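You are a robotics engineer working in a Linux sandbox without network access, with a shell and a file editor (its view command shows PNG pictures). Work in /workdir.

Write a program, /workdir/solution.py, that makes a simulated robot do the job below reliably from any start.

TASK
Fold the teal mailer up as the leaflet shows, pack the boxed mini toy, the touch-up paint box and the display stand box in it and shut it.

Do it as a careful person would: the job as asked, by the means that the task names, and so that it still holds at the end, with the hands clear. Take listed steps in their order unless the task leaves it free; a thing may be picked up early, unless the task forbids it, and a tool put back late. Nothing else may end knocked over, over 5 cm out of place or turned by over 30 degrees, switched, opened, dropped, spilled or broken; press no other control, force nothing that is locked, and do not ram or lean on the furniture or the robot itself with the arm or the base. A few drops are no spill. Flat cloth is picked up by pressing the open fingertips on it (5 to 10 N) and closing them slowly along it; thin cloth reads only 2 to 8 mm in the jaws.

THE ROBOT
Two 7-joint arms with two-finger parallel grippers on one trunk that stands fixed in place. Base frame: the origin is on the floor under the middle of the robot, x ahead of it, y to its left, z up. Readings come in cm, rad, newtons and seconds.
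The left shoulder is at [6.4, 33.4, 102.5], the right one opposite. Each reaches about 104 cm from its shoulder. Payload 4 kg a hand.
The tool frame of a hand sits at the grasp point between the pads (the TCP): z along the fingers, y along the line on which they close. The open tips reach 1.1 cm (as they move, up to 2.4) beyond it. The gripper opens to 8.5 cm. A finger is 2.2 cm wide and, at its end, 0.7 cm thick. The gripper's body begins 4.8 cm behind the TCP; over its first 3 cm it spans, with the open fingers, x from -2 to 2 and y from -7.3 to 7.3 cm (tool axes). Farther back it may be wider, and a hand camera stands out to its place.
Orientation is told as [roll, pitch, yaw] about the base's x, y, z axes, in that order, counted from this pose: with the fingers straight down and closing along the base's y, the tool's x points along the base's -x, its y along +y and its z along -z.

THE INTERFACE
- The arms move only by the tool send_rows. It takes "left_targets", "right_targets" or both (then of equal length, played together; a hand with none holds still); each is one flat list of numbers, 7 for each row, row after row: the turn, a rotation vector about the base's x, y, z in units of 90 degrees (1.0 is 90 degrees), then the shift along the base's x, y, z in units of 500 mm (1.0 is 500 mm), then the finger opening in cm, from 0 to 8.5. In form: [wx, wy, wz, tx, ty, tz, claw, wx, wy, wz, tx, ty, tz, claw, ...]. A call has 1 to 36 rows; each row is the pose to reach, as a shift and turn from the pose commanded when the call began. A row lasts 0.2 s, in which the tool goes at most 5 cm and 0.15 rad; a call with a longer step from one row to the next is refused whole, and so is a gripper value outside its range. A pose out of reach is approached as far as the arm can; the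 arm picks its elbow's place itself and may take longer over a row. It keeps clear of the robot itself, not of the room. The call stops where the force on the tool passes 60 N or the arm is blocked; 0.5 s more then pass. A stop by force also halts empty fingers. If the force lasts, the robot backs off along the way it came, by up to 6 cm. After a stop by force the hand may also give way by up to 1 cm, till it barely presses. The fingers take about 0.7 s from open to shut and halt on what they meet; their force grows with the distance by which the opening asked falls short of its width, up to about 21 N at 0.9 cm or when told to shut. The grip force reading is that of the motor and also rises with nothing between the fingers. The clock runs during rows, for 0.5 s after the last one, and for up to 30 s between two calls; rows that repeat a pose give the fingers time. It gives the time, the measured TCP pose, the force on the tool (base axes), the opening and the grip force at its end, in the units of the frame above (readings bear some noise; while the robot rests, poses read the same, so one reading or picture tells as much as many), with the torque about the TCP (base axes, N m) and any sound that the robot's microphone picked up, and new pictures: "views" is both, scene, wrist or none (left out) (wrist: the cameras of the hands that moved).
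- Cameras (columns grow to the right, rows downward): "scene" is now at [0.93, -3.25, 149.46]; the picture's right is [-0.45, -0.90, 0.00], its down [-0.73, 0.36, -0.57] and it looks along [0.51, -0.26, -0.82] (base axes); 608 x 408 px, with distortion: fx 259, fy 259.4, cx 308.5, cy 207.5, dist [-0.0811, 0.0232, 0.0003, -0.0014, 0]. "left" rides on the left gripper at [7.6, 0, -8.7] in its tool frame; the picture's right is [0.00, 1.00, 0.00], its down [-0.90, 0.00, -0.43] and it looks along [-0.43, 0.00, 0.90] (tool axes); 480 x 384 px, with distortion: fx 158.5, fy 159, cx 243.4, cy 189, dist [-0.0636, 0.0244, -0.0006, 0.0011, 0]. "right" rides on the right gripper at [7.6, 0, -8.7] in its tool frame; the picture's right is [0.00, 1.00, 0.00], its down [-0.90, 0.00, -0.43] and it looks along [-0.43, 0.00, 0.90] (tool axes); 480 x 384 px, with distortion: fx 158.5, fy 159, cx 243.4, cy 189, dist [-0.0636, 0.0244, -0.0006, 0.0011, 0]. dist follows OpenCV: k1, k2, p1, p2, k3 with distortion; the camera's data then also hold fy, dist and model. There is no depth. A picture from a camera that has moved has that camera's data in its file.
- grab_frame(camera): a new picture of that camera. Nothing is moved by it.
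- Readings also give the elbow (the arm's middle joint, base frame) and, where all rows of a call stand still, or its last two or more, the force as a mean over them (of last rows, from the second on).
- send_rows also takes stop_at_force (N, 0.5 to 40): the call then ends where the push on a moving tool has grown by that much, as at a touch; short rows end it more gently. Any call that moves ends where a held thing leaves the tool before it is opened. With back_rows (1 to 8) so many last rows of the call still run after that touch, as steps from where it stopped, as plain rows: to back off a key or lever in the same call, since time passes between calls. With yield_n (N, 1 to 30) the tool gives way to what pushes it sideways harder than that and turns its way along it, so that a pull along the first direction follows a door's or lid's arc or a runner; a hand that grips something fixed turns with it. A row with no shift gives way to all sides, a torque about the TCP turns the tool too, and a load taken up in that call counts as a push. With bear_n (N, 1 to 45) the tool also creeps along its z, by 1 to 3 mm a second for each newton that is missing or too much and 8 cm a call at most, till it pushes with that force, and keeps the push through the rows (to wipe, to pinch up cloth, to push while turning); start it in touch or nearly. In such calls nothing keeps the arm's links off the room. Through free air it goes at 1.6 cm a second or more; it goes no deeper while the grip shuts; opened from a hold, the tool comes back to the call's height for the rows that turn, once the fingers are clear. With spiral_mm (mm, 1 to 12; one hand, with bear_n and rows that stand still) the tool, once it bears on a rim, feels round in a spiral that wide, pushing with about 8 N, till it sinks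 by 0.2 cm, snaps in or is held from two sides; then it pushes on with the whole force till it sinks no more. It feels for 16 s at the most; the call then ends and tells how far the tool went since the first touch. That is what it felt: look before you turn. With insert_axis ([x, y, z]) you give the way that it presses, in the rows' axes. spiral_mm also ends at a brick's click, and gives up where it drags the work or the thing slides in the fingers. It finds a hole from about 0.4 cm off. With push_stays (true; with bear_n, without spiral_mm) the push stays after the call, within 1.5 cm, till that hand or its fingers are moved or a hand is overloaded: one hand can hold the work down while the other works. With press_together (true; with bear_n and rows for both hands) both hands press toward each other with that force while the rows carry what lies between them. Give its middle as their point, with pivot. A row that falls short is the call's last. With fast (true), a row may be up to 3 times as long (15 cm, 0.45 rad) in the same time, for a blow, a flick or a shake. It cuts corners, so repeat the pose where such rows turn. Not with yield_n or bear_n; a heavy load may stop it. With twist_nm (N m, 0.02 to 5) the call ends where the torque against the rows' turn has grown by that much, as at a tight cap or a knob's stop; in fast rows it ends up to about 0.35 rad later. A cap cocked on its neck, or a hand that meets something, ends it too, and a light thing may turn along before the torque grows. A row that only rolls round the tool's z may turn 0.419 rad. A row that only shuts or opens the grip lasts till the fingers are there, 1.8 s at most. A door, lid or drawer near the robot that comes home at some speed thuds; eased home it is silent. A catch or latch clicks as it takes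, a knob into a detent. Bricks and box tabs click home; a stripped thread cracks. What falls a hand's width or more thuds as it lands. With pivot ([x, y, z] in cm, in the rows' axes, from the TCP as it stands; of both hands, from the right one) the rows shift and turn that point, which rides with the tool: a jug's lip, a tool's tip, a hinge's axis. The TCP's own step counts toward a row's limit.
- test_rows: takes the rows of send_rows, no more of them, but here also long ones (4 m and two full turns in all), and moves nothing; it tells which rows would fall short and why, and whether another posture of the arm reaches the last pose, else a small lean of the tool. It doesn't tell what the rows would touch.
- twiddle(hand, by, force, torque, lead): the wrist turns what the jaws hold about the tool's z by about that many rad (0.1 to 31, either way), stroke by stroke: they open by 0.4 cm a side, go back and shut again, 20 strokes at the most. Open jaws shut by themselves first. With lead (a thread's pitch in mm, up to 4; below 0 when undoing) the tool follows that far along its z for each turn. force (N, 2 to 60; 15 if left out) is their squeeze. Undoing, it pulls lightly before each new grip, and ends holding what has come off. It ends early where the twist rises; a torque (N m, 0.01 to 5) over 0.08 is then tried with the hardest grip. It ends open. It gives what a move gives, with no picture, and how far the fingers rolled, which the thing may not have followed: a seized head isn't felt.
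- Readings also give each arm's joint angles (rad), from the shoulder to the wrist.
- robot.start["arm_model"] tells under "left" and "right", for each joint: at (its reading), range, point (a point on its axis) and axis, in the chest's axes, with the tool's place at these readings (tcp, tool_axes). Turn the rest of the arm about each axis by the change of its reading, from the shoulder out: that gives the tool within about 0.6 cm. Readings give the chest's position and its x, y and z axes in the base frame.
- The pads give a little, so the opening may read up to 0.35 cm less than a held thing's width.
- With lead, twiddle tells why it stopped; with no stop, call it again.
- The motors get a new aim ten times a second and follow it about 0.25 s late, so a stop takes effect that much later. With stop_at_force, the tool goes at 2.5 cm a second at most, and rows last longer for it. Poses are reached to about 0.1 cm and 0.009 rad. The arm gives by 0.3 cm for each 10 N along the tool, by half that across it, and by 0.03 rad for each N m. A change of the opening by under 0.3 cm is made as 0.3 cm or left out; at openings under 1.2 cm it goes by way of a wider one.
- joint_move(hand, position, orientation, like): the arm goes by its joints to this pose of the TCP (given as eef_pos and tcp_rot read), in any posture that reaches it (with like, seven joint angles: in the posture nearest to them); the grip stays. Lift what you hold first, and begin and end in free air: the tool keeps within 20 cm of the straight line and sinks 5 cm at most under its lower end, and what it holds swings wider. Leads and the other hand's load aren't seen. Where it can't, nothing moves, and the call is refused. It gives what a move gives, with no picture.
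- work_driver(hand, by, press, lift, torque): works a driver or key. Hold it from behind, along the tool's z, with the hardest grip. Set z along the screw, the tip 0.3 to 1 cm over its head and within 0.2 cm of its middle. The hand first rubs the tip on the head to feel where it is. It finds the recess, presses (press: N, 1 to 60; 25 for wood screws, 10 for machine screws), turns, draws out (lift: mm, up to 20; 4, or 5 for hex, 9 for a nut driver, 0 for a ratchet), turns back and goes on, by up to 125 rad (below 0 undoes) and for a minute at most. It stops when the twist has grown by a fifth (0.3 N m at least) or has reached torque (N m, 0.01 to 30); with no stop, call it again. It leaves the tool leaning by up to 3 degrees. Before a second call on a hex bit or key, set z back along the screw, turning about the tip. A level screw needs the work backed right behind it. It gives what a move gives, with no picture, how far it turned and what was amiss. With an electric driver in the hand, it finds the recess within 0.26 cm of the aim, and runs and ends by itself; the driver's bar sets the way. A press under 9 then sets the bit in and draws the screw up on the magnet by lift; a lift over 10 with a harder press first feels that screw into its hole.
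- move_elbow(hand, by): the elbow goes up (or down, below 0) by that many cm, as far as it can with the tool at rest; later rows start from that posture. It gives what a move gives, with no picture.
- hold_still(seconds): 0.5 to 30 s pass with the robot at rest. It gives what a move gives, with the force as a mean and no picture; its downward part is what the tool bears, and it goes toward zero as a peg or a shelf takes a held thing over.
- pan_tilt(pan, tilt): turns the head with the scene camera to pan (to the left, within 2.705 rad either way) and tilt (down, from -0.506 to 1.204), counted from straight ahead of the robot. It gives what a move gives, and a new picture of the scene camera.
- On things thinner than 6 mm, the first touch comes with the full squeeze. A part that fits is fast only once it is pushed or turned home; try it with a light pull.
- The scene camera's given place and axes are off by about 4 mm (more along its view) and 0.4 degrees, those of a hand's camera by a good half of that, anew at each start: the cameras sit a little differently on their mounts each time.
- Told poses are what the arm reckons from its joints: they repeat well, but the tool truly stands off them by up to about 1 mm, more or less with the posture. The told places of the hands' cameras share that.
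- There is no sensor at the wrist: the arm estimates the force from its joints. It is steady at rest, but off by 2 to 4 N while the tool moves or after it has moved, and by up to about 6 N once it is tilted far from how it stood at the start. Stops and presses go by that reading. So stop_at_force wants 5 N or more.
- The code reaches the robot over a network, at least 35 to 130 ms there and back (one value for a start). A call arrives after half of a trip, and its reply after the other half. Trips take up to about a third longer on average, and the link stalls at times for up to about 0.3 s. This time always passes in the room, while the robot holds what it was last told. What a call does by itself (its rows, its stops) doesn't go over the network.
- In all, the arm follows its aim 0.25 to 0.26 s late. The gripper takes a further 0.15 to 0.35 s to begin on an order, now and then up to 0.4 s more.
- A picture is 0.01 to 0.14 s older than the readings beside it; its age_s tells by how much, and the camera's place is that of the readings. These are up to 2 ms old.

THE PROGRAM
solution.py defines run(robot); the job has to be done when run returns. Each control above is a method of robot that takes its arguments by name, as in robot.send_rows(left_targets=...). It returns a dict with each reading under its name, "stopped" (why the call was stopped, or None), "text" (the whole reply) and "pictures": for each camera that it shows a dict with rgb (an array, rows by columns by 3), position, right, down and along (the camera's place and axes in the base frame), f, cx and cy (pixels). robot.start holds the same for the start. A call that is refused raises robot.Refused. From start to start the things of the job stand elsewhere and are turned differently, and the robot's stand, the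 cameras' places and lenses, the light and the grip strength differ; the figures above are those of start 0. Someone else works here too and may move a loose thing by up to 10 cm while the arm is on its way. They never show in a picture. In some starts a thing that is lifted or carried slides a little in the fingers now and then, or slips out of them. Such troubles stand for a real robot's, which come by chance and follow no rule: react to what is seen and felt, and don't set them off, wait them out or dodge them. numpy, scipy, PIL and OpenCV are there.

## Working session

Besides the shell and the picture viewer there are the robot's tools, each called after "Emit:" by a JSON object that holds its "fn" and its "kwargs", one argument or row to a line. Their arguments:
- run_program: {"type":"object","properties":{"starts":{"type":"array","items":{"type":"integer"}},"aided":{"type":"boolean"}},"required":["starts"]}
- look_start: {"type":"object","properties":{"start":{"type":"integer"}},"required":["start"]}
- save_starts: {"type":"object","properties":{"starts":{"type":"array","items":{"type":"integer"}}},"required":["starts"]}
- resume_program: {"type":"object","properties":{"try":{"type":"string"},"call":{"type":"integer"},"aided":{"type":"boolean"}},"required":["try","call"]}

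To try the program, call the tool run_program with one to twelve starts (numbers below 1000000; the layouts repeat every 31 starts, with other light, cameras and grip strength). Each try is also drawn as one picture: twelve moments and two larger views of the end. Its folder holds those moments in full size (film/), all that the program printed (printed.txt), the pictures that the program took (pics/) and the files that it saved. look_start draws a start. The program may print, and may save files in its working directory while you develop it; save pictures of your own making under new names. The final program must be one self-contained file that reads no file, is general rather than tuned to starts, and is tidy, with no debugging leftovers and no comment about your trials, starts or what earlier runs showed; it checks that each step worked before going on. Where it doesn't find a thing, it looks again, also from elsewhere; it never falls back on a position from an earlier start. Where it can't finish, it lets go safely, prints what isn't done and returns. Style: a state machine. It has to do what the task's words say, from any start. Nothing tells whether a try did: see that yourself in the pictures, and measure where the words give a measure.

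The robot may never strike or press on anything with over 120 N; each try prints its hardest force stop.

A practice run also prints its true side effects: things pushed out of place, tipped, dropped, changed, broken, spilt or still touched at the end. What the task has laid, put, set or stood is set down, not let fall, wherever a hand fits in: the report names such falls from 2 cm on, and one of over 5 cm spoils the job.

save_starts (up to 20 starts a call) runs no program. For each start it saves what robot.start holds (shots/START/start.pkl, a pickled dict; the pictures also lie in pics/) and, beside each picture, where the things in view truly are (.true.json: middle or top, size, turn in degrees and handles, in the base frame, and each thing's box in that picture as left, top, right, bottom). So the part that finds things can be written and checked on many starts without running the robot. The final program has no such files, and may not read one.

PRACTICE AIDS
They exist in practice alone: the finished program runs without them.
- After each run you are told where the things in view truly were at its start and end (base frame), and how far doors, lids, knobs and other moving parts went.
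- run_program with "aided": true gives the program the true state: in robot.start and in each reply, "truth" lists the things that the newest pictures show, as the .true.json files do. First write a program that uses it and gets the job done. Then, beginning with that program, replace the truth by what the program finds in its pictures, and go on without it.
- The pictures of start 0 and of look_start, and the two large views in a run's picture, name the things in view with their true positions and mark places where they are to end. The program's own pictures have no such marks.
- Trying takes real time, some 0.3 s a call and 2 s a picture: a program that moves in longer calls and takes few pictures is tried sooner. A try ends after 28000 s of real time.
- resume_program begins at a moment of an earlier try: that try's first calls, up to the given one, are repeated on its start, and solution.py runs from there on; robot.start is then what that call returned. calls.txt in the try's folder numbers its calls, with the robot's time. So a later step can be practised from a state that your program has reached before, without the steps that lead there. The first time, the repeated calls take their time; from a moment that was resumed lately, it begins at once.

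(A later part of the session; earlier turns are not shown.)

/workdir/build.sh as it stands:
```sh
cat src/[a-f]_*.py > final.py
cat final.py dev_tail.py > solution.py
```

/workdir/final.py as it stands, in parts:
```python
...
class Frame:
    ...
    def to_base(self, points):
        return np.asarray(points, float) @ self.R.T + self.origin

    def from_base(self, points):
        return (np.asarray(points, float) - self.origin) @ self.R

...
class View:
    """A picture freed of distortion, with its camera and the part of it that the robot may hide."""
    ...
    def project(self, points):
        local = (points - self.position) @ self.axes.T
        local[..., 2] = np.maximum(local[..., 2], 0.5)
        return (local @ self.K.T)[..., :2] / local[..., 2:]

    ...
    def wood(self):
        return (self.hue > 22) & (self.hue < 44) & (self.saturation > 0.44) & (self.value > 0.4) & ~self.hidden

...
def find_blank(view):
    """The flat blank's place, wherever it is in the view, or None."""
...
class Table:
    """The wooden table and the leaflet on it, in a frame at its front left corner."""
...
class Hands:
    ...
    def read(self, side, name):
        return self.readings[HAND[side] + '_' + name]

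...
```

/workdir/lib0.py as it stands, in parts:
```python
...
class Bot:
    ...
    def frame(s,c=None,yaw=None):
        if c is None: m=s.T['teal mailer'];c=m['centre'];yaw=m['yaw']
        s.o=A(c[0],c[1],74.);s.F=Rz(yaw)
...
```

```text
truly, at the end (base frame, cm): teal mailer left wall top middle [53.2, 12.6, 80.4], turned to 93.4 degrees (shut 90.0, open 0.0); teal mailer right wall top middle [55.0, -5.4, 80.4], turned to 93.1 degrees (shut 90.0, open 0.0); teal mailer left outer wall middle [53.2, 12.9, 77.3], turned to 89.6 degrees (shut 90.0, open 0.0); teal mailer right outer wall middle [55.0, -5.7, 77.3], turned to 89.6 degrees (shut 90.0, open 0.0); teal mailer left lid wing middle [53.3, 11.8, 77.9], turned to 89.7 degrees (shut 90.0, open 0.0); teal mailer right lid wing middle [54.9, -4.6, 77.9], turned to 89.6 degrees (shut 90.0, open 0.0); teal mailer left inner wall middle [53.2, 12.2, 77.3], turned to 85.9 degrees (shut 90.0, open 0.0); teal mailer right inner wall middle [55.0, -5.0, 77.3], turned to 86.2 degrees (shut 90.0, open 0.0); teal mailer lid middle [54.1, 3.6, 80.2], turned to 90.9 degrees (shut 90.0, open 0.0); teal mailer front wall middle [47.9, 3.0, 77.3], turned to 89.2 degrees (shut 90.0, open 0.0); teal mailer back wall middle [60.1, 4.2, 77.3], turned to 91.2 degrees (shut 90.0, open 0.0); mailer leaflet middle [90.6, 23.8, 88.2], turned -45.0 degrees
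truly, parts that move: teal mailer left lid wing turns from 90 (shut) to 0 (open) degrees: 0 at the start, 0 to 152.4 on the way, 89.7 at the end; teal mailer front wall turns from 90 (shut) to 0 (open) degrees: -0 at the start, -0 to 144 on the way, 89.2 at the end; teal mailer left back ear turns from 90 (shut) to 0 (open) degrees: 0 at the start, -59.6 to 143.2 on the way, 89.5 at the end; teal mailer right front ear turns from 90 (shut) to 0 (open) degrees: 0 at the start, -21.1 to 148.6 on the way, 89.5 at the end; teal mailer left front ear turns from 90 (shut) to 0 (open) degrees: 0 at the start, -21.1 to 148.4 on the way, 89.5 at the end; teal mailer tuck flap turns from 90 (shut) to 0 (open) degrees: -0 at the start, -0 to 113.7 on the way, 89.1 at the end; teal mailer lid turns from 90 (shut) to 0 (open) degrees: 0 at the start, -4.4 to 90.9 on the way, 90.9 at the end; teal mailer left inner wall turns from 90 (shut) to 0 (open) degrees: 0 at the start, 0 to 100.9 on the way, 85.9 at the end
The mailer is folded, packed and shut.
```

```bash
cd /workdir
ls runs/073_start153 runs/073_start153/pics | head -60; head -60 runs/073_start153/calls.txt | cut -c1-200; cat pn.py; cat res.py
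```

```text
runs/073_start153:
calls.txt
film
film.png
pics
printed.txt
solution.py

runs/073_start153/pics:
000_left.json
000_left.png
000_right.json
000_right.png
000_scene.json
000_scene.png
001_scene.json
001_scene.png
002_right.json
002_right.png
003_left.json
003_left.png
009_scene.json
009_scene.png
010_right.json
010_right.png
011_left.json
011_left.png
015_scene.json
015_scene.png
032_scene.json
032_scene.png
033_right.json
033_right.png
034_left.json
034_left.png
055_scene.json
055_scene.png
064_scene.json
064_scene.png
065_right.json
065_right.png
066_left.json
066_left.png
072_scene.json
072_scene.png
080_scene.json
080_scene.png
081_right.json
081_right.png
082_left.json
082_left.png
083_scene.json
083_scene.png
084_right.json
084_right.png
085_left.json
085_left.png
086_scene.json
086_scene.png
087_right.json
1 0.1 s grab_frame
2 0.2 s grab_frame
3 0.3 s grab_frame
4 4.6 s send_rows
5 7.0 s send_rows
6 12.1 s send_rows
7 12.1 s grab_frame
8 12.2 s grab_frame
9 12.3 s grab_frame
10 22.5 s send_rows
11 23.7 s send_rows
12 23.8 s grab_frame
13 25.4 s send_rows
14 26.3 s send_rows
15 34.1 s send_rows
16 37.5 s send_rows
17 38.5 s send_rows
18 43.4 s send_rows
19 45.8 s joint_move
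20 51.4 s send_rows
21 55.2 s send_rows
22 57.8 s send_rows
23 58.9 s send_rows
24 61.6 s send_rows
25 61.7 s grab_frame
26 61.8 s grab_frame
27 61.9 s grab_frame
28 64.4 s send_rows
29 66.4 s send_rows
30 68.2 s send_rows
31 70.0 s send_rows
32 71.6 s send_rows
33 72.9 s send_rows
34 74.3 s send_rows
35 75.7 s send_rows
36 77.1 s send_rows
37 78.5 s send_rows
38 80.0 s send_rows
39 81.4 s send_rows
40 91.3 s joint_move
41 95.9 s send_rows
42 99.1 s send_rows
43 99.2 s grab_frame
44 100.8 s send_rows
45 101.8 s send_rows
46 105.5 s send_rows
47 106.7 s send_rows
48 110.8 s send_rows
49 112.4 s send_rows
50 112.5 s grab_frame
51 112.6 s grab_frame
52 112.7 s grab_frame
53 115.3 s send_rows
54 117.3 s send_rows
55 119.8 s send_rows
56 120.7 s send_rows
57 120.8 s grab_frame
58 122.4 s send_rows
59 123.4 s send_rows
60 125.7 s send_rows
# python3 pn.py RUN:CALL ... [z= c=] -> v.png  (pictures by call number)
import sys,os
from PIL import Image
def picname(run,n):
    G=[int(l.split()[0]) for l in open(f'runs/{run}/calls.txt') if 'grab_frame' in l];P=sorted((f[:-4] for f in os.listdir(f'runs/{run}/pics') if f.endswith('.png') and not f.startswith('000')),key=lambda f:int(f.split('_')[0]))
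    return dict(zip(G[-len(P):],P))[n]
if __name__=='__main__':
    a=[x.split(':') for x in sys.argv[1:] if '=' not in x];o=dict(x.split('=') for x in sys.argv[1:] if '=' in x);z=float(o.get('z',1))
    N=[(r,picname(r,int(n))) for r,n in a];print(N);ims=[Image.open(f'runs/{r}/pics/{n}.png') for r,n in N]
    if 'c' in o: ims=[m.crop(eval(o['c'])) for m in ims]
    ims=[m.resize((int(m.width*z),int(m.height*z)),Image.LANCZOS) for m in ims];n=int(o.get('n',2 if len(ims)==4 else 3));w=max(m.width for m in ims);h=max(m.height for m in ims)
    out=Image.new('RGB',(w*min(n,len(ims)),h*(-(-len(ims)//n))))
    for i,m in enumerate(ims): out.paste(m,(w*(i%n),h*(i//n)))
    out.save('v.png')
# python3 res.py RUN CALL [STOP_STATE|x:FILE] : builds solution.py for resume;  python3 res.py - [STOP] plain dev build
import sys,glob,pickle,base64,os
os.system('sh build.sh');s=open('solution.py').read();h=''
if sys.argv[1]!='-':
    d=(glob.glob(f'runs/{sys.argv[1]}')+glob.glob(f'runs/{sys.argv[1]}_*'))[0];c=pickle.load(open(glob.glob(d+'/**/ckpt.pkl',recursive=True)[0],'rb'));n=int(sys.argv[2]);m=c[max(k for k in c if k<=n)]
    h=f"RESUME={base64.b64encode(pickle.dumps(m))!r}\nAT_CALL={n}\n";print(d,m['n'],m['job']['state']);rest=sys.argv[3:]
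else: rest=sys.argv[2:]
for a in rest:
    h+=open(a[2:]).read()+'\n' if a.startswith('x:') else f'STOP_AT={a!r}\n'
open('solution.py','w').write(s.replace('#HOOK',h))
```

View /workdir/runs/073_start153/film.png

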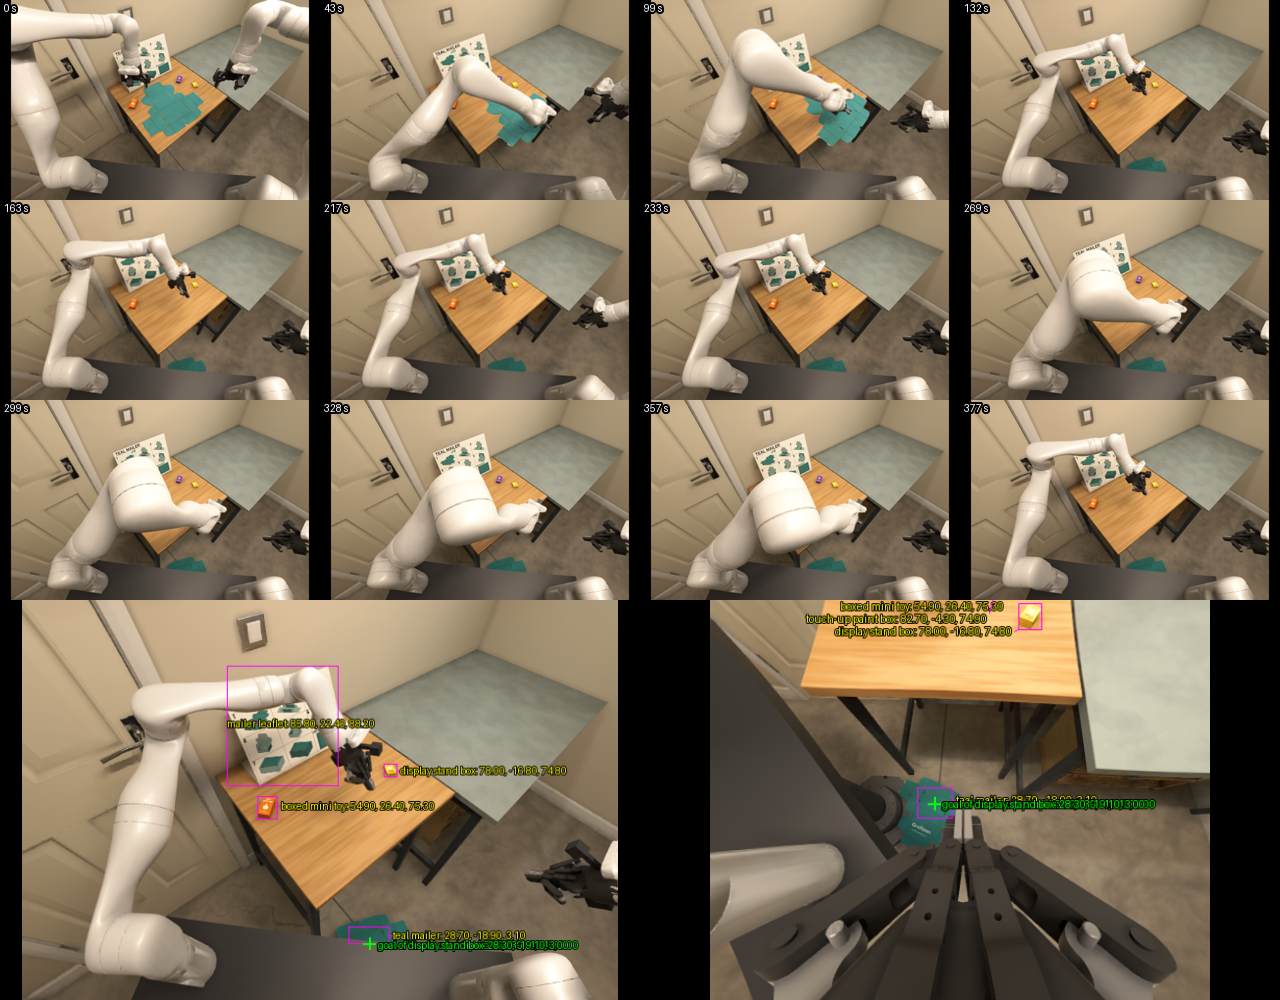

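```bash
cd /workdir; python3 pn.py 073_start153:7 073_start153:25 073_start153:26 073_start153:27 073_start153:43 073_start153:50; ls runs/073_start153/film; cat tmp/g.py | head -30
```

```text
[('073_start153', '009_scene'), ('073_start153', '032_scene'), ('073_start153', '033_right'), ('073_start153', '034_left'), ('073_start153', '055_scene'), ('073_start153', '064_scene')]
00_0s.png
01_43s.png
02_99s.png
03_132s.png
04_163s.png
05_217s.png
06_233s.png
07_269s.png
08_299s.png
09_328s.png
10_357s.png
11_377s.png
import sys,re,os
from PIL import Image,ImageDraw
from pn import picname
R=sys.argv[1:];ims=[]
for r in R:
    L=[l for l in open(f'runs/{r}/log.txt') if l.startswith('== ')]
    n=[int(re.search(r'-(\d+) t',l)[1]) for l in L if l.startswith('== flap')][-1];e=int(re.search(r'-(\d+) t',L[-1])[1])
    t=Image.new('RGB',(600,240))
    for i,c in enumerate((n-1,e-1)): t.paste(Image.open(f'runs/{r}/pics/{picname(r,c)}.png').crop((110,0,370,208)).resize((300,240),Image.LANCZOS),(300*i,0))
    ImageDraw.Draw(t).text((3,225),r,fill='white');ims.append(t)
o=Image.new('RGB',(1800,240*-(-len(ims)//3)))
for i,t in enumerate(ims): o.paste(t,(600*(i%3),240*(i//3)))
o.save('v.png')
```

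View /workdir/v.png

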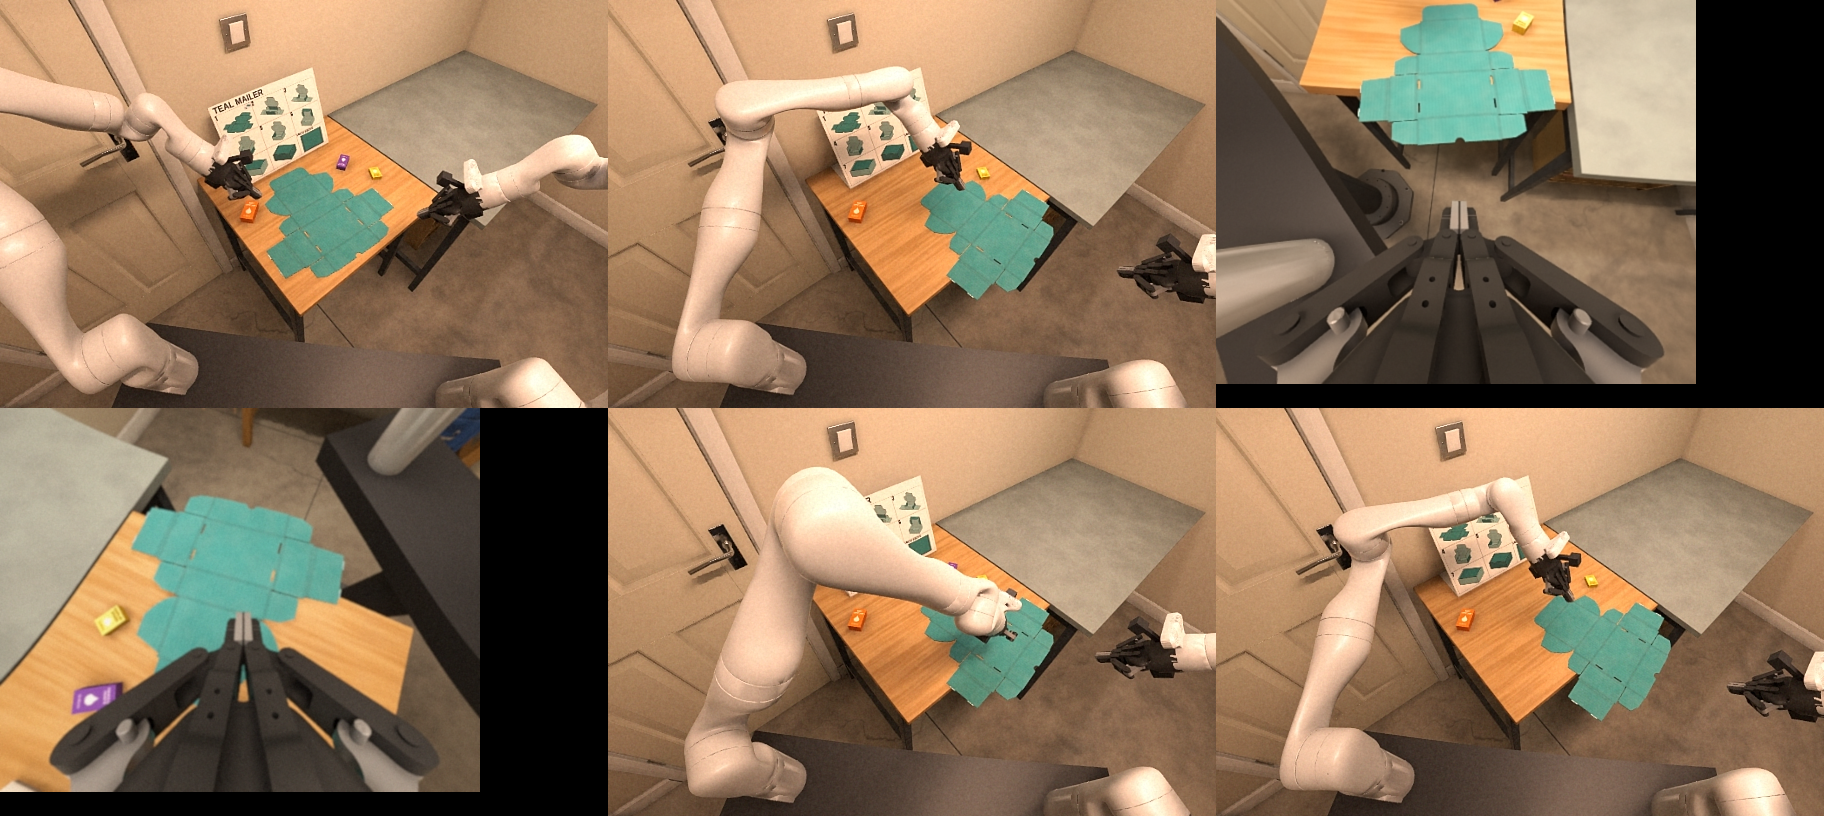

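```bash
cd /workdir; cat runs/073_start153/pics/009_scene.json; cat > tmp/tb.py <<'EOF'
import sys,json
exec(open('/workdir/final.py').read())
from PIL import Image
def load(run,name):
    p=json.load(open(f'/workdir/runs/{run}/pics/{name}.json'));p['rgb']=np.array(Image.open(f'/workdir/runs/{run}/pics/{name}.png').convert('RGB'));return p
if __name__=='__main__':
    run=sys.argv[1];out=[]
    for name in sys.argv[2:]:
        v=View(load(run,name),[]);f=find_blank(v);t=Table(v,f)
        print(name,'blank',f.x,f.y,f.yaw,'table',t.frame.x,t.frame.y,t.frame.yaw,t.width,t.depth,t.leaflet_x,t.leaflet_foot, 'local',t.frame.from_base(f.origin))
        im=v.rgb.astype(np.uint8).copy();w=v.wood();im[w]=im[w]*0.5+np.array((0,0,127))
        P=v.project(t.frame.to_base([(0,0,0),(t.width,0,0),(t.width,t.depth,0),(0,t.depth,0)])).astype(np.int32)
        cv2.polylines(im,[P],True,(255,0,0),1);out.append(im)
    Image.fromarray(np.hstack(out)).save('/workdir/v.png')
EOF
python3 tmp/tb.py 073_start153 001_scene 009_scene 032_scene
```

```text
{"position": [1.89, 0.76, 149.75], "right": [0.1004, -0.995, 0.0], "down": [-0.7908, -0.0798, -0.6069], "along": [0.6038, 0.0609, -0.7948], "f": 276.3, "cx": 308.5, "cy": 207.5, "fy": 276.7, "dist": [-0.0811, 0.0232, 0.0003, -0.0014, 0], "model": "radial", "age_s": 0.112}001_scene blank 52.33043894451243 -2.421688362320778 -48.61933769476299 table 9.716128943114828 -3.4669371785218437 -45.11933769476299 69.47211954524917 93.58248064380781 35.43048726285896 64.93124414109516 local [29.3294001  30.93312548  0.        ]
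009_scene blank 52.19701122385576 -2.3955689011098134 -48.96137272121025 table 10.626910400407427 -4.6584999444008774 -45.46137272121025 67.73030641706545 86.33073528163345 33.2591656597046 65.24224870661956 local [27.54388442 31.21744016  0.        ]
032_scene blank 50.4072826304344 -22.470972285343347 -36.69185117181331 table 14.63647032675391 -19.423865230805234 -21.191851171813312 77.04146994690143 74.47701388516789 54.652578540345246 60.94601614169046 local [34.45332384 10.08981421  0.        ]
```

View /workdir/v.png

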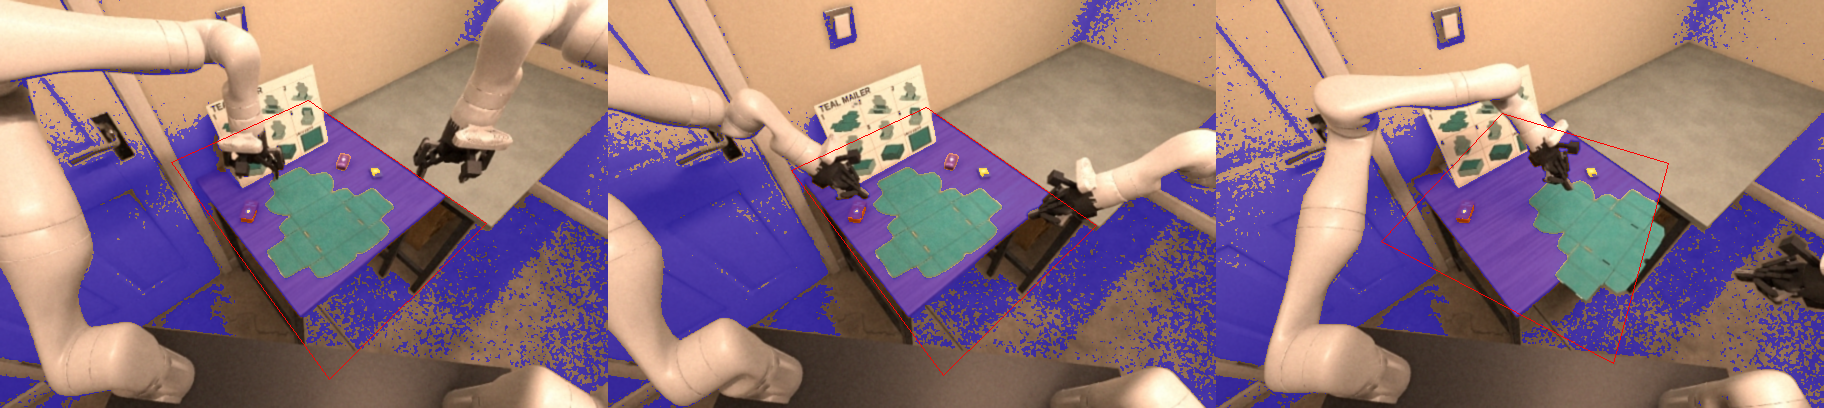

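View /workdir/runs/073_start170/film.png

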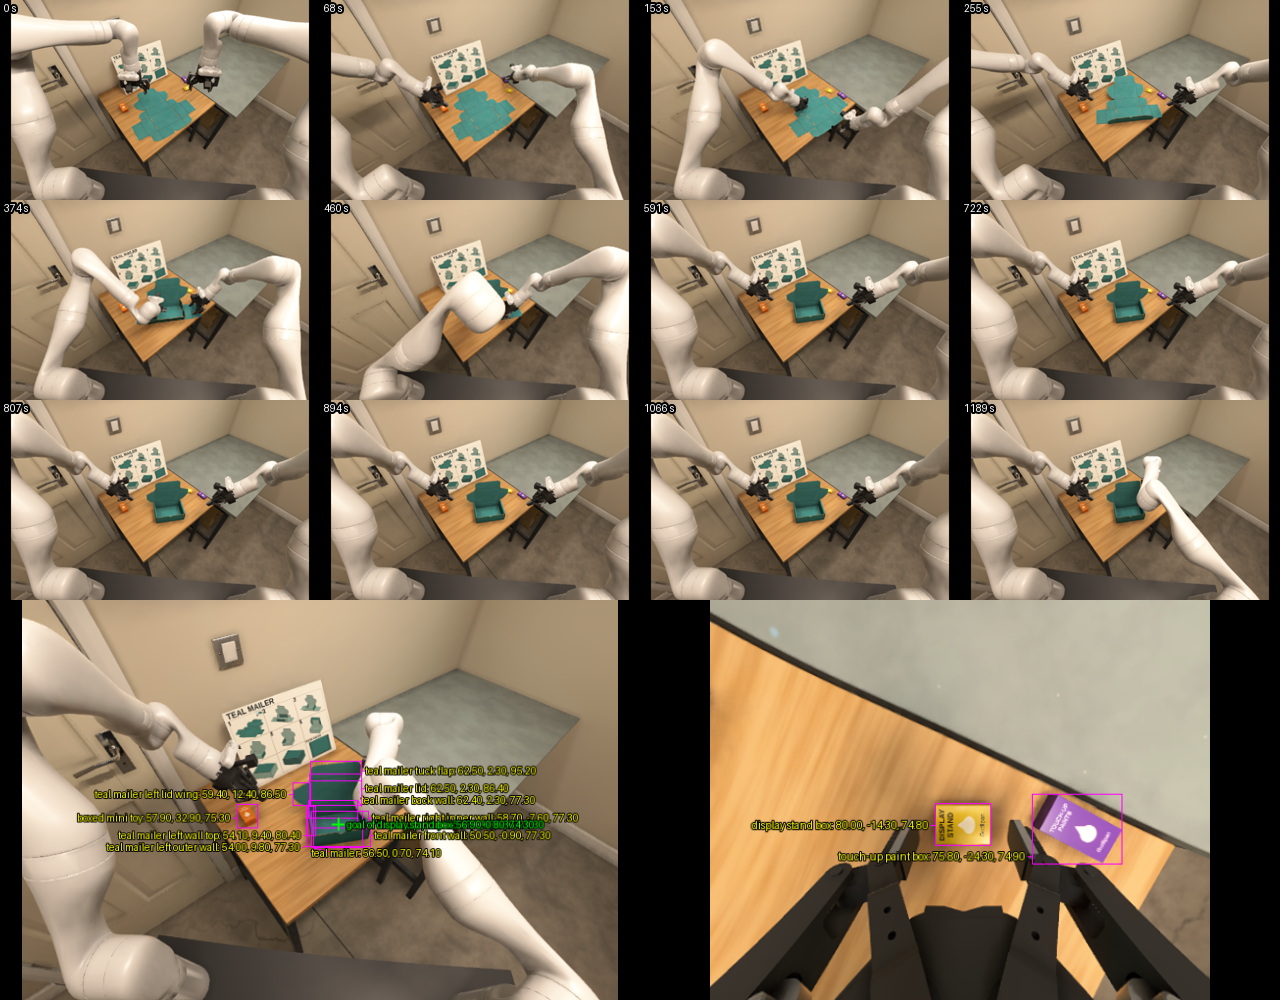

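View /workdir/runs/073_start154/film.png

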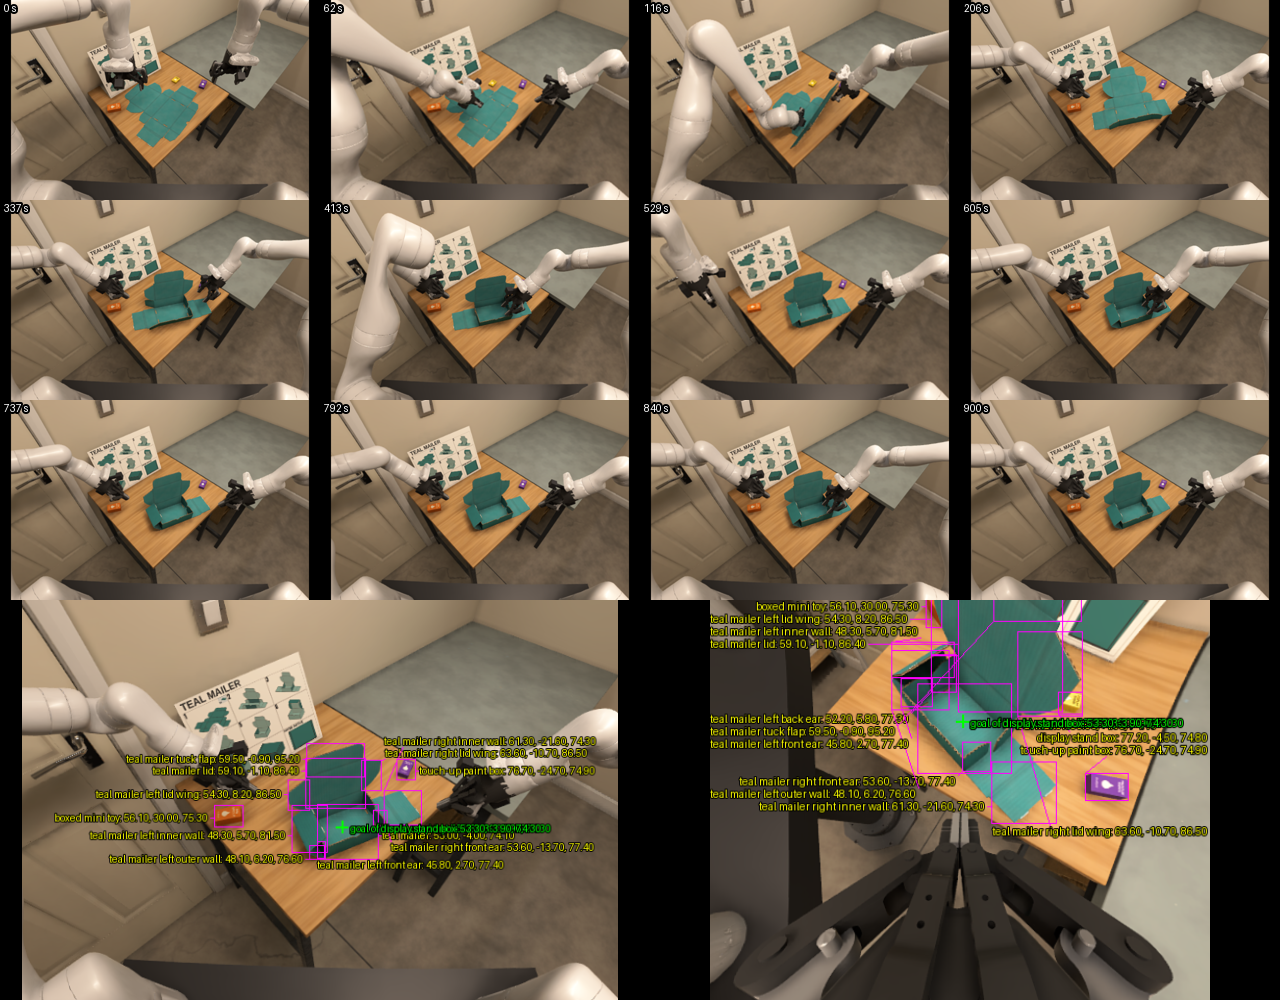

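```bash
cd /workdir; python3 res.py -; sed -n 80,200p dev_tail.py; cat lg.py; ls shots | tr '\n' ' '
```

```text
    if isinstance(x, Counter): return ('#C', dict(x))
    if isinstance(x, dict): return {k: freeze(v) for k, v in x.items()}
    if isinstance(x, list): return [freeze(v) for v in x]
    if isinstance(x, tuple): return tuple(freeze(v) for v in x)
    return x
def thaw(x):
    if isinstance(x, tuple) and x and isinstance(x[0], str) and x[0].startswith('#'):
        if x[0] == '#F': return Frame(*x[1:])
        if x[0] == '#C': return Counter(x[1])
        if x[0] == '#T':
            t = Table.__new__(Table); t.__dict__ = thaw(x[1]); return t
        return {'#P': Pose, '#I': Found}[x[0]](*thaw(x[1]))
    if isinstance(x, dict): return {k: thaw(v) for k, v in x.items()}
    if isinstance(x, list): return [thaw(v) for v in x]
    if isinstance(x, tuple): return tuple(thaw(v) for v in x)
    return x
def tr(job, spy, tag='', keys=(), s=None):
    n = spy.n; get = lambda k: spy.truth.get('teal mailer ' + TRUE[k]) or spy.truth.get('teal mailer tuck flap' * (k == 'flap')) or {'n': -1}
    for c in CAMERAS:
        spy.grab_frame(camera=c)
        if all(get(k)['n'] > n for k in keys): break
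    g = lambda k: get(k)['now'] if get(k)['n'] > n else np.nan
    m = spy.truth['teal mailer']; fr = Frame(*m['centre'][:2], m['yaw'])
    o = f'{tag:8s} {spy.n} d{f1(job.frame.from_base(fr.origin)[:2])}{wrap(fr.yaw - job.frame.yaw):.1f} ' + ' '.join(f'{short(k)}={g(k):.1f}' for k in keys)
    if m['tilt']: o += f" tilt{m['tilt']}"
    if s:
        a = np.cumsum([g((k, s)) for k in SHUT_SIDE]); tip = vec(9.3, .125) + sum(l * vec(cos(x), sin(x)) for l, x in zip((6.35, .65, 6.22), a))
        h = job.hands; o += f" tip{f1(tip, 2)} F{f1(h.force(s) @ job.frame.R, 0)} w{h.read(s, 'gripper_width'):.2f} clicks{h.clicks}"
    print(o); log(o)
class Halt(BaseException): pass
def run(robot):
    memory = pickle.loads(base64.b64decode(RESUME)) if RESUME else None
    spy = Spy(robot, memory['n'] if memory else 0)
    if memory: spy.start = memory['start']
    job = spy.job = Job(spy); first = {k: v for k, v in spy.start.items() if k not in ('pictures', 'truth')}; saved = {}; t0 = time.time()
    if memory:
        job.__dict__.update(thaw(memory['job'])); job.tries[job.state] -= 1
        job.hands.sent, job.hands.readings, job.hands.clicks = thaw(memory['sent']), memory['readings'], memory['clicks']
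        job.planner = Planner(job.hands.arms, job.table)
    if 'experiment' in globals():
        spy.n = AT_CALL; job.hands.readings = dict(robot.start)
        job.hands.sent = {s: job.hands.measured(s, (lambda w: 0 if w < 1.1 else min(w, 8.5))(job.hands.read(s, 'gripper_width'))) for s in SIDES}
        try: experiment(job, spy)
        except Exception: print(traceback.format_exc()[-700:])
        if not globals().get('GO_ON'): return
    if memory and job.state == 'ears': job.look()
    trail = []
    def wrapper(name, f):
        def wrapped():
            saved[spy.n] = saved.get(spy.n) or dict(n=spy.n, start=first, sent=freeze(job.hands.sent), clicks=job.hands.clicks,
                readings={k: v for k, v in job.hands.readings.items() if k not in ('pictures', 'truth')},
                job=freeze({k: v for k, v in job.__dict__.items() if k not in ('robot', 'hands', 'states', 'planner', 'seen')}))
            pickle.dump(saved, open('ckpt.pkl', 'wb'))
            if name == STOP_AT: raise Halt
            n = spy.n
            try:
                return f()
            except Exception as e:
                log('!!', name, spy.n, repr(e)); raise
            finally:
                if spy.n > n:
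                    log(f'== {name} {n}-{spy.n} t{spy.t:.0f}', report(job, spy)); trail.append(f'{name[:6]}{n}')
        return wrapped
    job.states = {k: wrapper(k, f) for k, f in job.states.items()}
    try:
        job.run()
    except Halt:
        pass
    except Exception:
        print(traceback.format_exc()[-700:]); log(traceback.format_exc())
    pickle.dump(JOINTS, open('joints.pkl', 'wb'))
    log('real %.0f s' % (time.time() - t0))
# python3 lg.py RUN [from to]  : state summary, or calls in range
import sys,glob,re
for r in sys.argv[1].split(','):
    d=(glob.glob(f'runs/{r}')+glob.glob(f'runs/{r}_*'))[0];L=open(d+'/log.txt').read().splitlines();print('#',d)
    if len(sys.argv)==2:
        for l in L:
            if not l.startswith('  ') or ('stopped' in l and not re.search(r'>lift .*held thing',l)) or 'REFUSED' in l or 'ELBOW' in l or l.startswith('  File'): print(re.sub(r' err\[-?0.[0-2] -?0.[0-2]\] -?0.\d| fit0.9\d| [fb]e[RL]=0/-\d+| t[RL]=90/8\d|; the commanded.*| t\d+(?= M)','',l)[:170])
    else:
        a,b=int(sys.argv[2]),int(sys.argv[3]);n=0
        for l in L:
            m=re.match(r'  (\d+) ',l)
            if m: n=int(m[1])
            if a<=n<=b and ('stand_by' not in l or 'stopped' in l or len(sys.argv)>4): print(re.sub(r'^(  \d+ )\w+>?',r'\1',l).replace('approach>travel','go')[:190])
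0 1 10 11 12 13 14 15 16 17 18 19 2 20 21 22 23 24 25 26 27 28 29 3 30 4 5 6 7 8 9 
```

Emit:
{"fn": "run_program", "kwargs": {
  "starts": [154,170,171],
  "aided": true
}}

```text
start 154: the program ran to its end; ended at 827 s after 400 calls; force stops 0; side effects: none; picture: runs/074_start154/film.png
truly, at the start (base frame, cm): teal mailer middle [54.6, -2.5, 74.1], turned -35.0 degrees; boxed mini toy middle [56.1, 30.0, 75.3], turned -165.0 degrees; teal mailer inside top [54.8, -2.2, 74.3], turned -35.0 degrees; touch-up paint box middle [76.7, -24.7, 74.9], turned -116.0 degrees; display stand box middle [80.5, -6.8, 74.8], turned -128.0 degrees; teal mailer left back ear middle [50.3, 11.8, 74.1], turned to 0.0 degrees (shut 90.0, open 0.0); teal mailer left inner wall middle [38.8, 8.7, 74.1], turned to 0.0 degrees (shut 90.0, open 0.0); teal mailer left wall top middle [41.6, 6.8, 74.1], turned to 0.0 degrees (shut 90.0, open 0.0); teal mailer left outer wall middle [44.4, 4.7, 74.1], turned to 0.0 degrees (shut 90.0, open 0.0); teal mailer right front ear middle [58.9, -16.8, 74.1], turned to -0.0 degrees (shut 90.0, open 0.0); teal mailer front wall middle [49.2, -10.1, 74.1], turned to 0.0 degrees (shut 90.0, open 0.0); teal mailer left lid wing middle [56.8, 18.7, 74.1], turned to 0.0 degrees (shut 90.0, open 0.0); teal mailer left front ear middle [39.7, -3.2, 74.1], turned to -0.0 degrees (shut 90.0, open 0.0); teal mailer back wall middle [60.0, 5.1, 74.1], turned to -0.0 degrees (shut 90.0, open 0.0); teal mailer right outer wall middle [64.8, -9.8, 74.1], turned to 0.0 degrees (shut 90.0, open 0.0); teal mailer right wall top middle [67.6, -11.8, 74.1], turned to 0.0 degrees (shut 90.0, open 0.0)
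truly, at the end (base frame, cm): teal mailer left wall top middle [50.8, 5.0, 80.4], turned to 93.4 degrees (shut 90.0, open 0.0); teal mailer right wall top middle [55.6, -12.4, 80.4], turned to 93.7 degrees (shut 90.0, open 0.0); teal mailer left outer wall middle [50.7, 5.3, 77.3], turned to 89.6 degrees (shut 90.0, open 0.0); teal mailer left lid wing middle [51.0, 4.3, 77.9], turned to 89.0 degrees (shut 90.0, open 0.0); teal mailer left inner wall middle [50.9, 4.6, 77.3], turned to 86.0 degrees (shut 90.0, open 0.0); teal mailer right outer wall middle [55.7, -12.7, 77.3], turned to 89.6 degrees (shut 90.0, open 0.0); teal mailer right lid wing middle [55.4, -11.6, 77.9], turned to 89.5 degrees (shut 90.0, open 0.0); teal mailer right inner wall middle [55.5, -12.0, 77.3], turned to 85.7 degrees (shut 90.0, open 0.0); teal mailer front wall middle [47.2, -5.3, 77.3], turned to 89.2 degrees (shut 90.0, open 0.0); teal mailer lid middle [53.2, -3.7, 80.3], turned to 90.7 degrees (shut 90.0, open 0.0); teal mailer back wall middle [59.1, -2.1, 77.3], turned to 91.2 degrees (shut 90.0, open 0.0); mailer leaflet middle [83.9, 23.9, 88.2], turned -47.0 degrees
truly, parts that move: teal mailer left back ear turns from 90 (shut) to 0 (open) degrees: 0 at the start, -62 to 142 on the way, 89.5 at the end; teal mailer left inner wall turns from 90 (shut) to 0 (open) degrees: 0 at the start, 0 to 109 on the way, 86 at the end; teal mailer left wall top turns from 90 (shut) to 0 (open) degrees: 0 at the start, -0.5 to 94 on the way, 93.4 at the end; teal mailer left outer wall turns from 90 (shut) to 0 (open) degrees: 0 at the start, 0 to 90.4 on the way, 89.6 at the end; teal mailer right front ear turns from 90 (shut) to 0 (open) degrees: -0 at the start, -24.9 to 149.9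 on the way, 89.6 at the end; teal mailer front wall turns from 90 (shut) to 0 (open) degrees: 0 at the start, 0 to 145.4 on the way, 89.2 at the end; teal mailer left lid wing turns from 90 (shut) to 0 (open) degrees: 0 at the start, 0 to 151.2 on the way, 89 at the end; teal mailer left front ear turns from 90 (shut) to 0 (open) degrees: -0 at the start, -24.9 to 149.9 on the way, 89.5 at the end
The mailer is folded, packed and shut.

start 170: the program ran to its end; ended at 994 s after 473 calls; force stops 0; side effects: none; picture: runs/074_start170/film.png
truly, at the start (base frame, cm): teal mailer middle [53.0, 2.7, 74.1], turned -53.0 degrees; boxed mini toy middle [57.9, 32.9, 75.3], turned -51.0 degrees; teal mailer inside top [53.3, 3.0, 74.3], turned -53.0 degrees; touch-up paint box middle [93.3, -11.2, 74.9], turned -63.0 degrees; display stand box middle [82.4, -12.4, 74.8], turned 28.0 degrees; teal mailer left back ear middle [53.2, 17.6, 74.1], turned to 0.0 degrees (shut 90.0, open 0.0); teal mailer left outer wall middle [45.4, 12.6, 74.1], turned to 0.0 degrees (shut 90.0, open 0.0); teal mailer left wall top middle [43.3, 15.4, 74.1], turned to 0.0 degrees (shut 90.0, open 0.0); teal mailer left inner wall middle [41.2, 18.1, 74.1], turned to 0.0 degrees (shut 90.0, open 0.0); teal mailer left lid wing middle [61.3, 22.3, 74.1], turned to 0.0 degrees (shut 90.0, open 0.0); teal mailer back wall middle [60.4, 8.4, 74.1], turned to -0.0 degrees (shut 90.0, open 0.0); teal mailer right front ear middle [52.8, -12.2, 74.1], turned to -0.0 degrees (shut 90.0, open 0.0); teal mailer lid middle [67.6, 13.9, 74.1], turned to -0.0 degrees (shut 90.0, open 0.0); teal mailer left front ear middle [38.6, 6.5, 74.1], turned to -0.0 degrees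 (shut 90.0, open 0.0); teal mailer right outer wall middle [60.6, -7.2, 74.1], turned to 0.0 degrees (shut 90.0, open 0.0); teal mailer right wall top middle [62.7, -10.0, 74.1], turned to 0.0 degrees (shut 90.0, open 0.0)
truly, at the end (base frame, cm): teal mailer left wall top middle [52.4, 12.7, 80.4], turned to 93.0 degrees (shut 90.0, open 0.0); teal mailer right wall top middle [55.2, -5.2, 80.4], turned to 93.1 degrees (shut 90.0, open 0.0); teal mailer left outer wall middle [52.4, 13.0, 77.3], turned to 89.6 degrees (shut 90.0, open 0.0); teal mailer right outer wall middle [55.3, -5.5, 77.3], turned to 89.6 degrees (shut 90.0, open 0.0); teal mailer left lid wing middle [52.6, 11.9, 77.9], turned to 89.6 degrees (shut 90.0, open 0.0); teal mailer left inner wall middle [52.5, 12.3, 77.3], turned to 86.3 degrees (shut 90.0, open 0.0); teal mailer right lid wing middle [55.1, -4.4, 77.9], turned to 89.1 degrees (shut 90.0, open 0.0); teal mailer right inner wall middle [55.2, -4.8, 77.3], turned to 86.2 degrees (shut 90.0, open 0.0); teal mailer lid middle [53.9, 3.8, 80.2], turned to 91.0 degrees (shut 90.0, open 0.0); teal mailer front wall middle [47.7, 2.8, 77.3], turned to 89.2 degrees (shut 90.0, open 0.0); teal mailer tuck flap middle [48.0, 2.8, 77.2], turned to 88.6 degrees (shut 90.0, open 0.0); teal mailer back wall middle [59.8, 4.7, 77.3], turned to 91.2 degrees (shut 90.0, open 0.0); mailer leaflet middle [90.8, 24.4, 88.2], turned -47.0 degrees
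truly, parts that move: teal mailer left back ear turns from 90 (shut) to 0 (open) degrees: 0 at the start, -58 to 141.1 on the way, 89.5 at the end; teal mailer left outer wall turns from 90 (shut) to 0 (open) degrees: 0 at the start, 0 to 90.4 on the way, 89.6 at the end; teal mailer left wall top turns from 90 (shut) to 0 (open) degrees: 0 at the start, -0.5 to 94.1 on the way, 93 at the end; teal mailer left inner wall turns from 90 (shut) to 0 (open) degrees: 0 at the start, 0 to 109.3 on the way, 86.3 at the end; teal mailer left lid wing turns from 90 (shut) to 0 (open) degrees: 0 at the start, 0 to 152.5 on the way, 89.6 at the end; teal mailer back wall turns from 90 (shut) to 0 (open) degrees: -0 at the start, -0 to 156.2 on the way, 91.2 at the end; teal mailer right front ear turns from 90 (shut) to 0 (open) degrees: -0 at the start, -21.7 to 151.5 on the way, 89.5 at the end; teal mailer lid turns from 90 (shut) to 0 (open) degrees: -0 at the start, -4.4 to 91 on the way, 91 at the end
The mailer is folded, packed and shut.

start 171: the program ran to its end; ended at 946 s after 464 calls; force stops 0; side effects: none; picture: runs/074_start171/film.png
truly, at the start (base frame, cm): teal mailer middle [56.4, -2.1, 74.1], turned -21.0 degrees; boxed mini toy middle [63.1, 35.6, 75.3], turned -127.0 degrees; teal mailer inside top [56.5, -1.7, 74.3], turned -21.0 degrees; touch-up paint box middle [95.3, -14.6, 74.9], turned -1.0 degrees; display stand box middle [86.1, -12.2, 74.8], turned -34.0 degrees; teal mailer left lid wing middle [53.3, 19.0, 74.1], turned to 0.0 degrees (shut 90.0, open 0.0); teal mailer left back ear middle [48.8, 10.7, 74.1], turned to 0.0 degrees (shut 90.0, open 0.0); teal mailer lid middle [63.1, 15.1, 74.1], turned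 to -0.0 degrees (shut 90.0, open 0.0); teal mailer front wall middle [53.0, -10.8, 74.1], turned to 0.0 degrees (shut 90.0, open 0.0); teal mailer back wall middle [59.8, 6.6, 74.1], turned to -0.0 degrees (shut 90.0, open 0.0); teal mailer tuck flap middle [66.2, 23.2, 74.1], turned to -0.0 degrees (shut 90.0, open 0.0); teal mailer left outer wall middle [44.7, 2.4, 74.1], turned to 0.0 degrees (shut 90.0, open 0.0); teal mailer left wall top middle [41.5, 3.7, 74.1], turned to 0.0 degrees (shut 90.0, open 0.0); teal mailer right front ear middle [64.0, -14.9, 74.1], turned to -0.0 degrees (shut 90.0, open 0.0); teal mailer left inner wall middle [38.3, 4.9, 74.1], turned to 0.0 degrees (shut 90.0, open 0.0); teal mailer left front ear middle [42.1, -6.4, 74.1], turned to -0.0 degrees (shut 90.0, open 0.0)
truly, at the end (base frame, cm): teal mailer right wall top middle [53.9, -4.9, 80.4], turned to 93.2 degrees (shut 90.0, open 0.0); teal mailer left wall top middle [54.0, 13.2, 80.4], turned to 93.6 degrees (shut 90.0, open 0.0); teal mailer right outer wall middle [53.9, -5.2, 77.3], turned to 89.6 degrees (shut 90.0, open 0.0); teal mailer left outer wall middle [54.0, 13.5, 77.3], turned to 89.6 degrees (shut 90.0, open 0.0); teal mailer right lid wing middle [53.9, -4.1, 77.9], turned to 89.3 degrees (shut 90.0, open 0.0); teal mailer right inner wall middle [53.9, -4.5, 77.3], turned to 86.1 degrees (shut 90.0, open 0.0); teal mailer left lid wing middle [54.0, 12.4, 77.9], turned to 89.7 degrees (shut 90.0, open 0.0); teal mailer left inner wall middle [54.0, 12.8, 77.3], turned to 85.7 degrees (shut 90.0, open 0.0); teal mailer lid middle [54.0, 4.2, 80.2], turned to 91.0 degrees (shut 90.0, open 0.0); teal mailer front wall middle [47.7, 4.2, 77.3], turned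 to 89.2 degrees (shut 90.0, open 0.0); teal mailer back wall middle [60.0, 4.1, 77.3], turned to 91.2 degrees (shut 90.0, open 0.0); mailer leaflet middle [91.7, 23.8, 88.2], turned -46.0 degrees
truly, parts that move: teal mailer left lid wing turns from 90 (shut) to 0 (open) degrees: 0 at the start, 0 to 152.7 on the way, 89.7 at the end; teal mailer left back ear turns from 90 (shut) to 0 (open) degrees: 0 at the start, -59.9 to 143.4 on the way, 89.6 at the end; teal mailer lid turns from 90 (shut) to 0 (open) degrees: -0 at the start, -4.1 to 91 on the way, 91 at the end; teal mailer front wall turns from 90 (shut) to 0 (open) degrees: 0 at the start, 0 to 144.2 on the way, 89.2 at the end; teal mailer back wall turns from 90 (shut) to 0 (open) degrees: -0 at the start, -0 to 156.8 on the way, 91.2 at the end; teal mailer tuck flap turns from 90 (shut) to 0 (open) degrees: -0 at the start, -0 to 112.9 on the way, 88.6 at the end; teal mailer left outer wall turns from 90 (shut) to 0 (open) degrees: 0 at the start, 0 to 90.4 on the way, 89.6 at the end; teal mailer left wall top turns from 90 (shut) to 0 (open) degrees: 0 at the start, -0.6 to 96 on the way, 93.6 at the end
side walls: a hand fell short of its goal
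pack: the boxed mini toy is not where it seemed to be
The mailer is folded, packed and shut.
```

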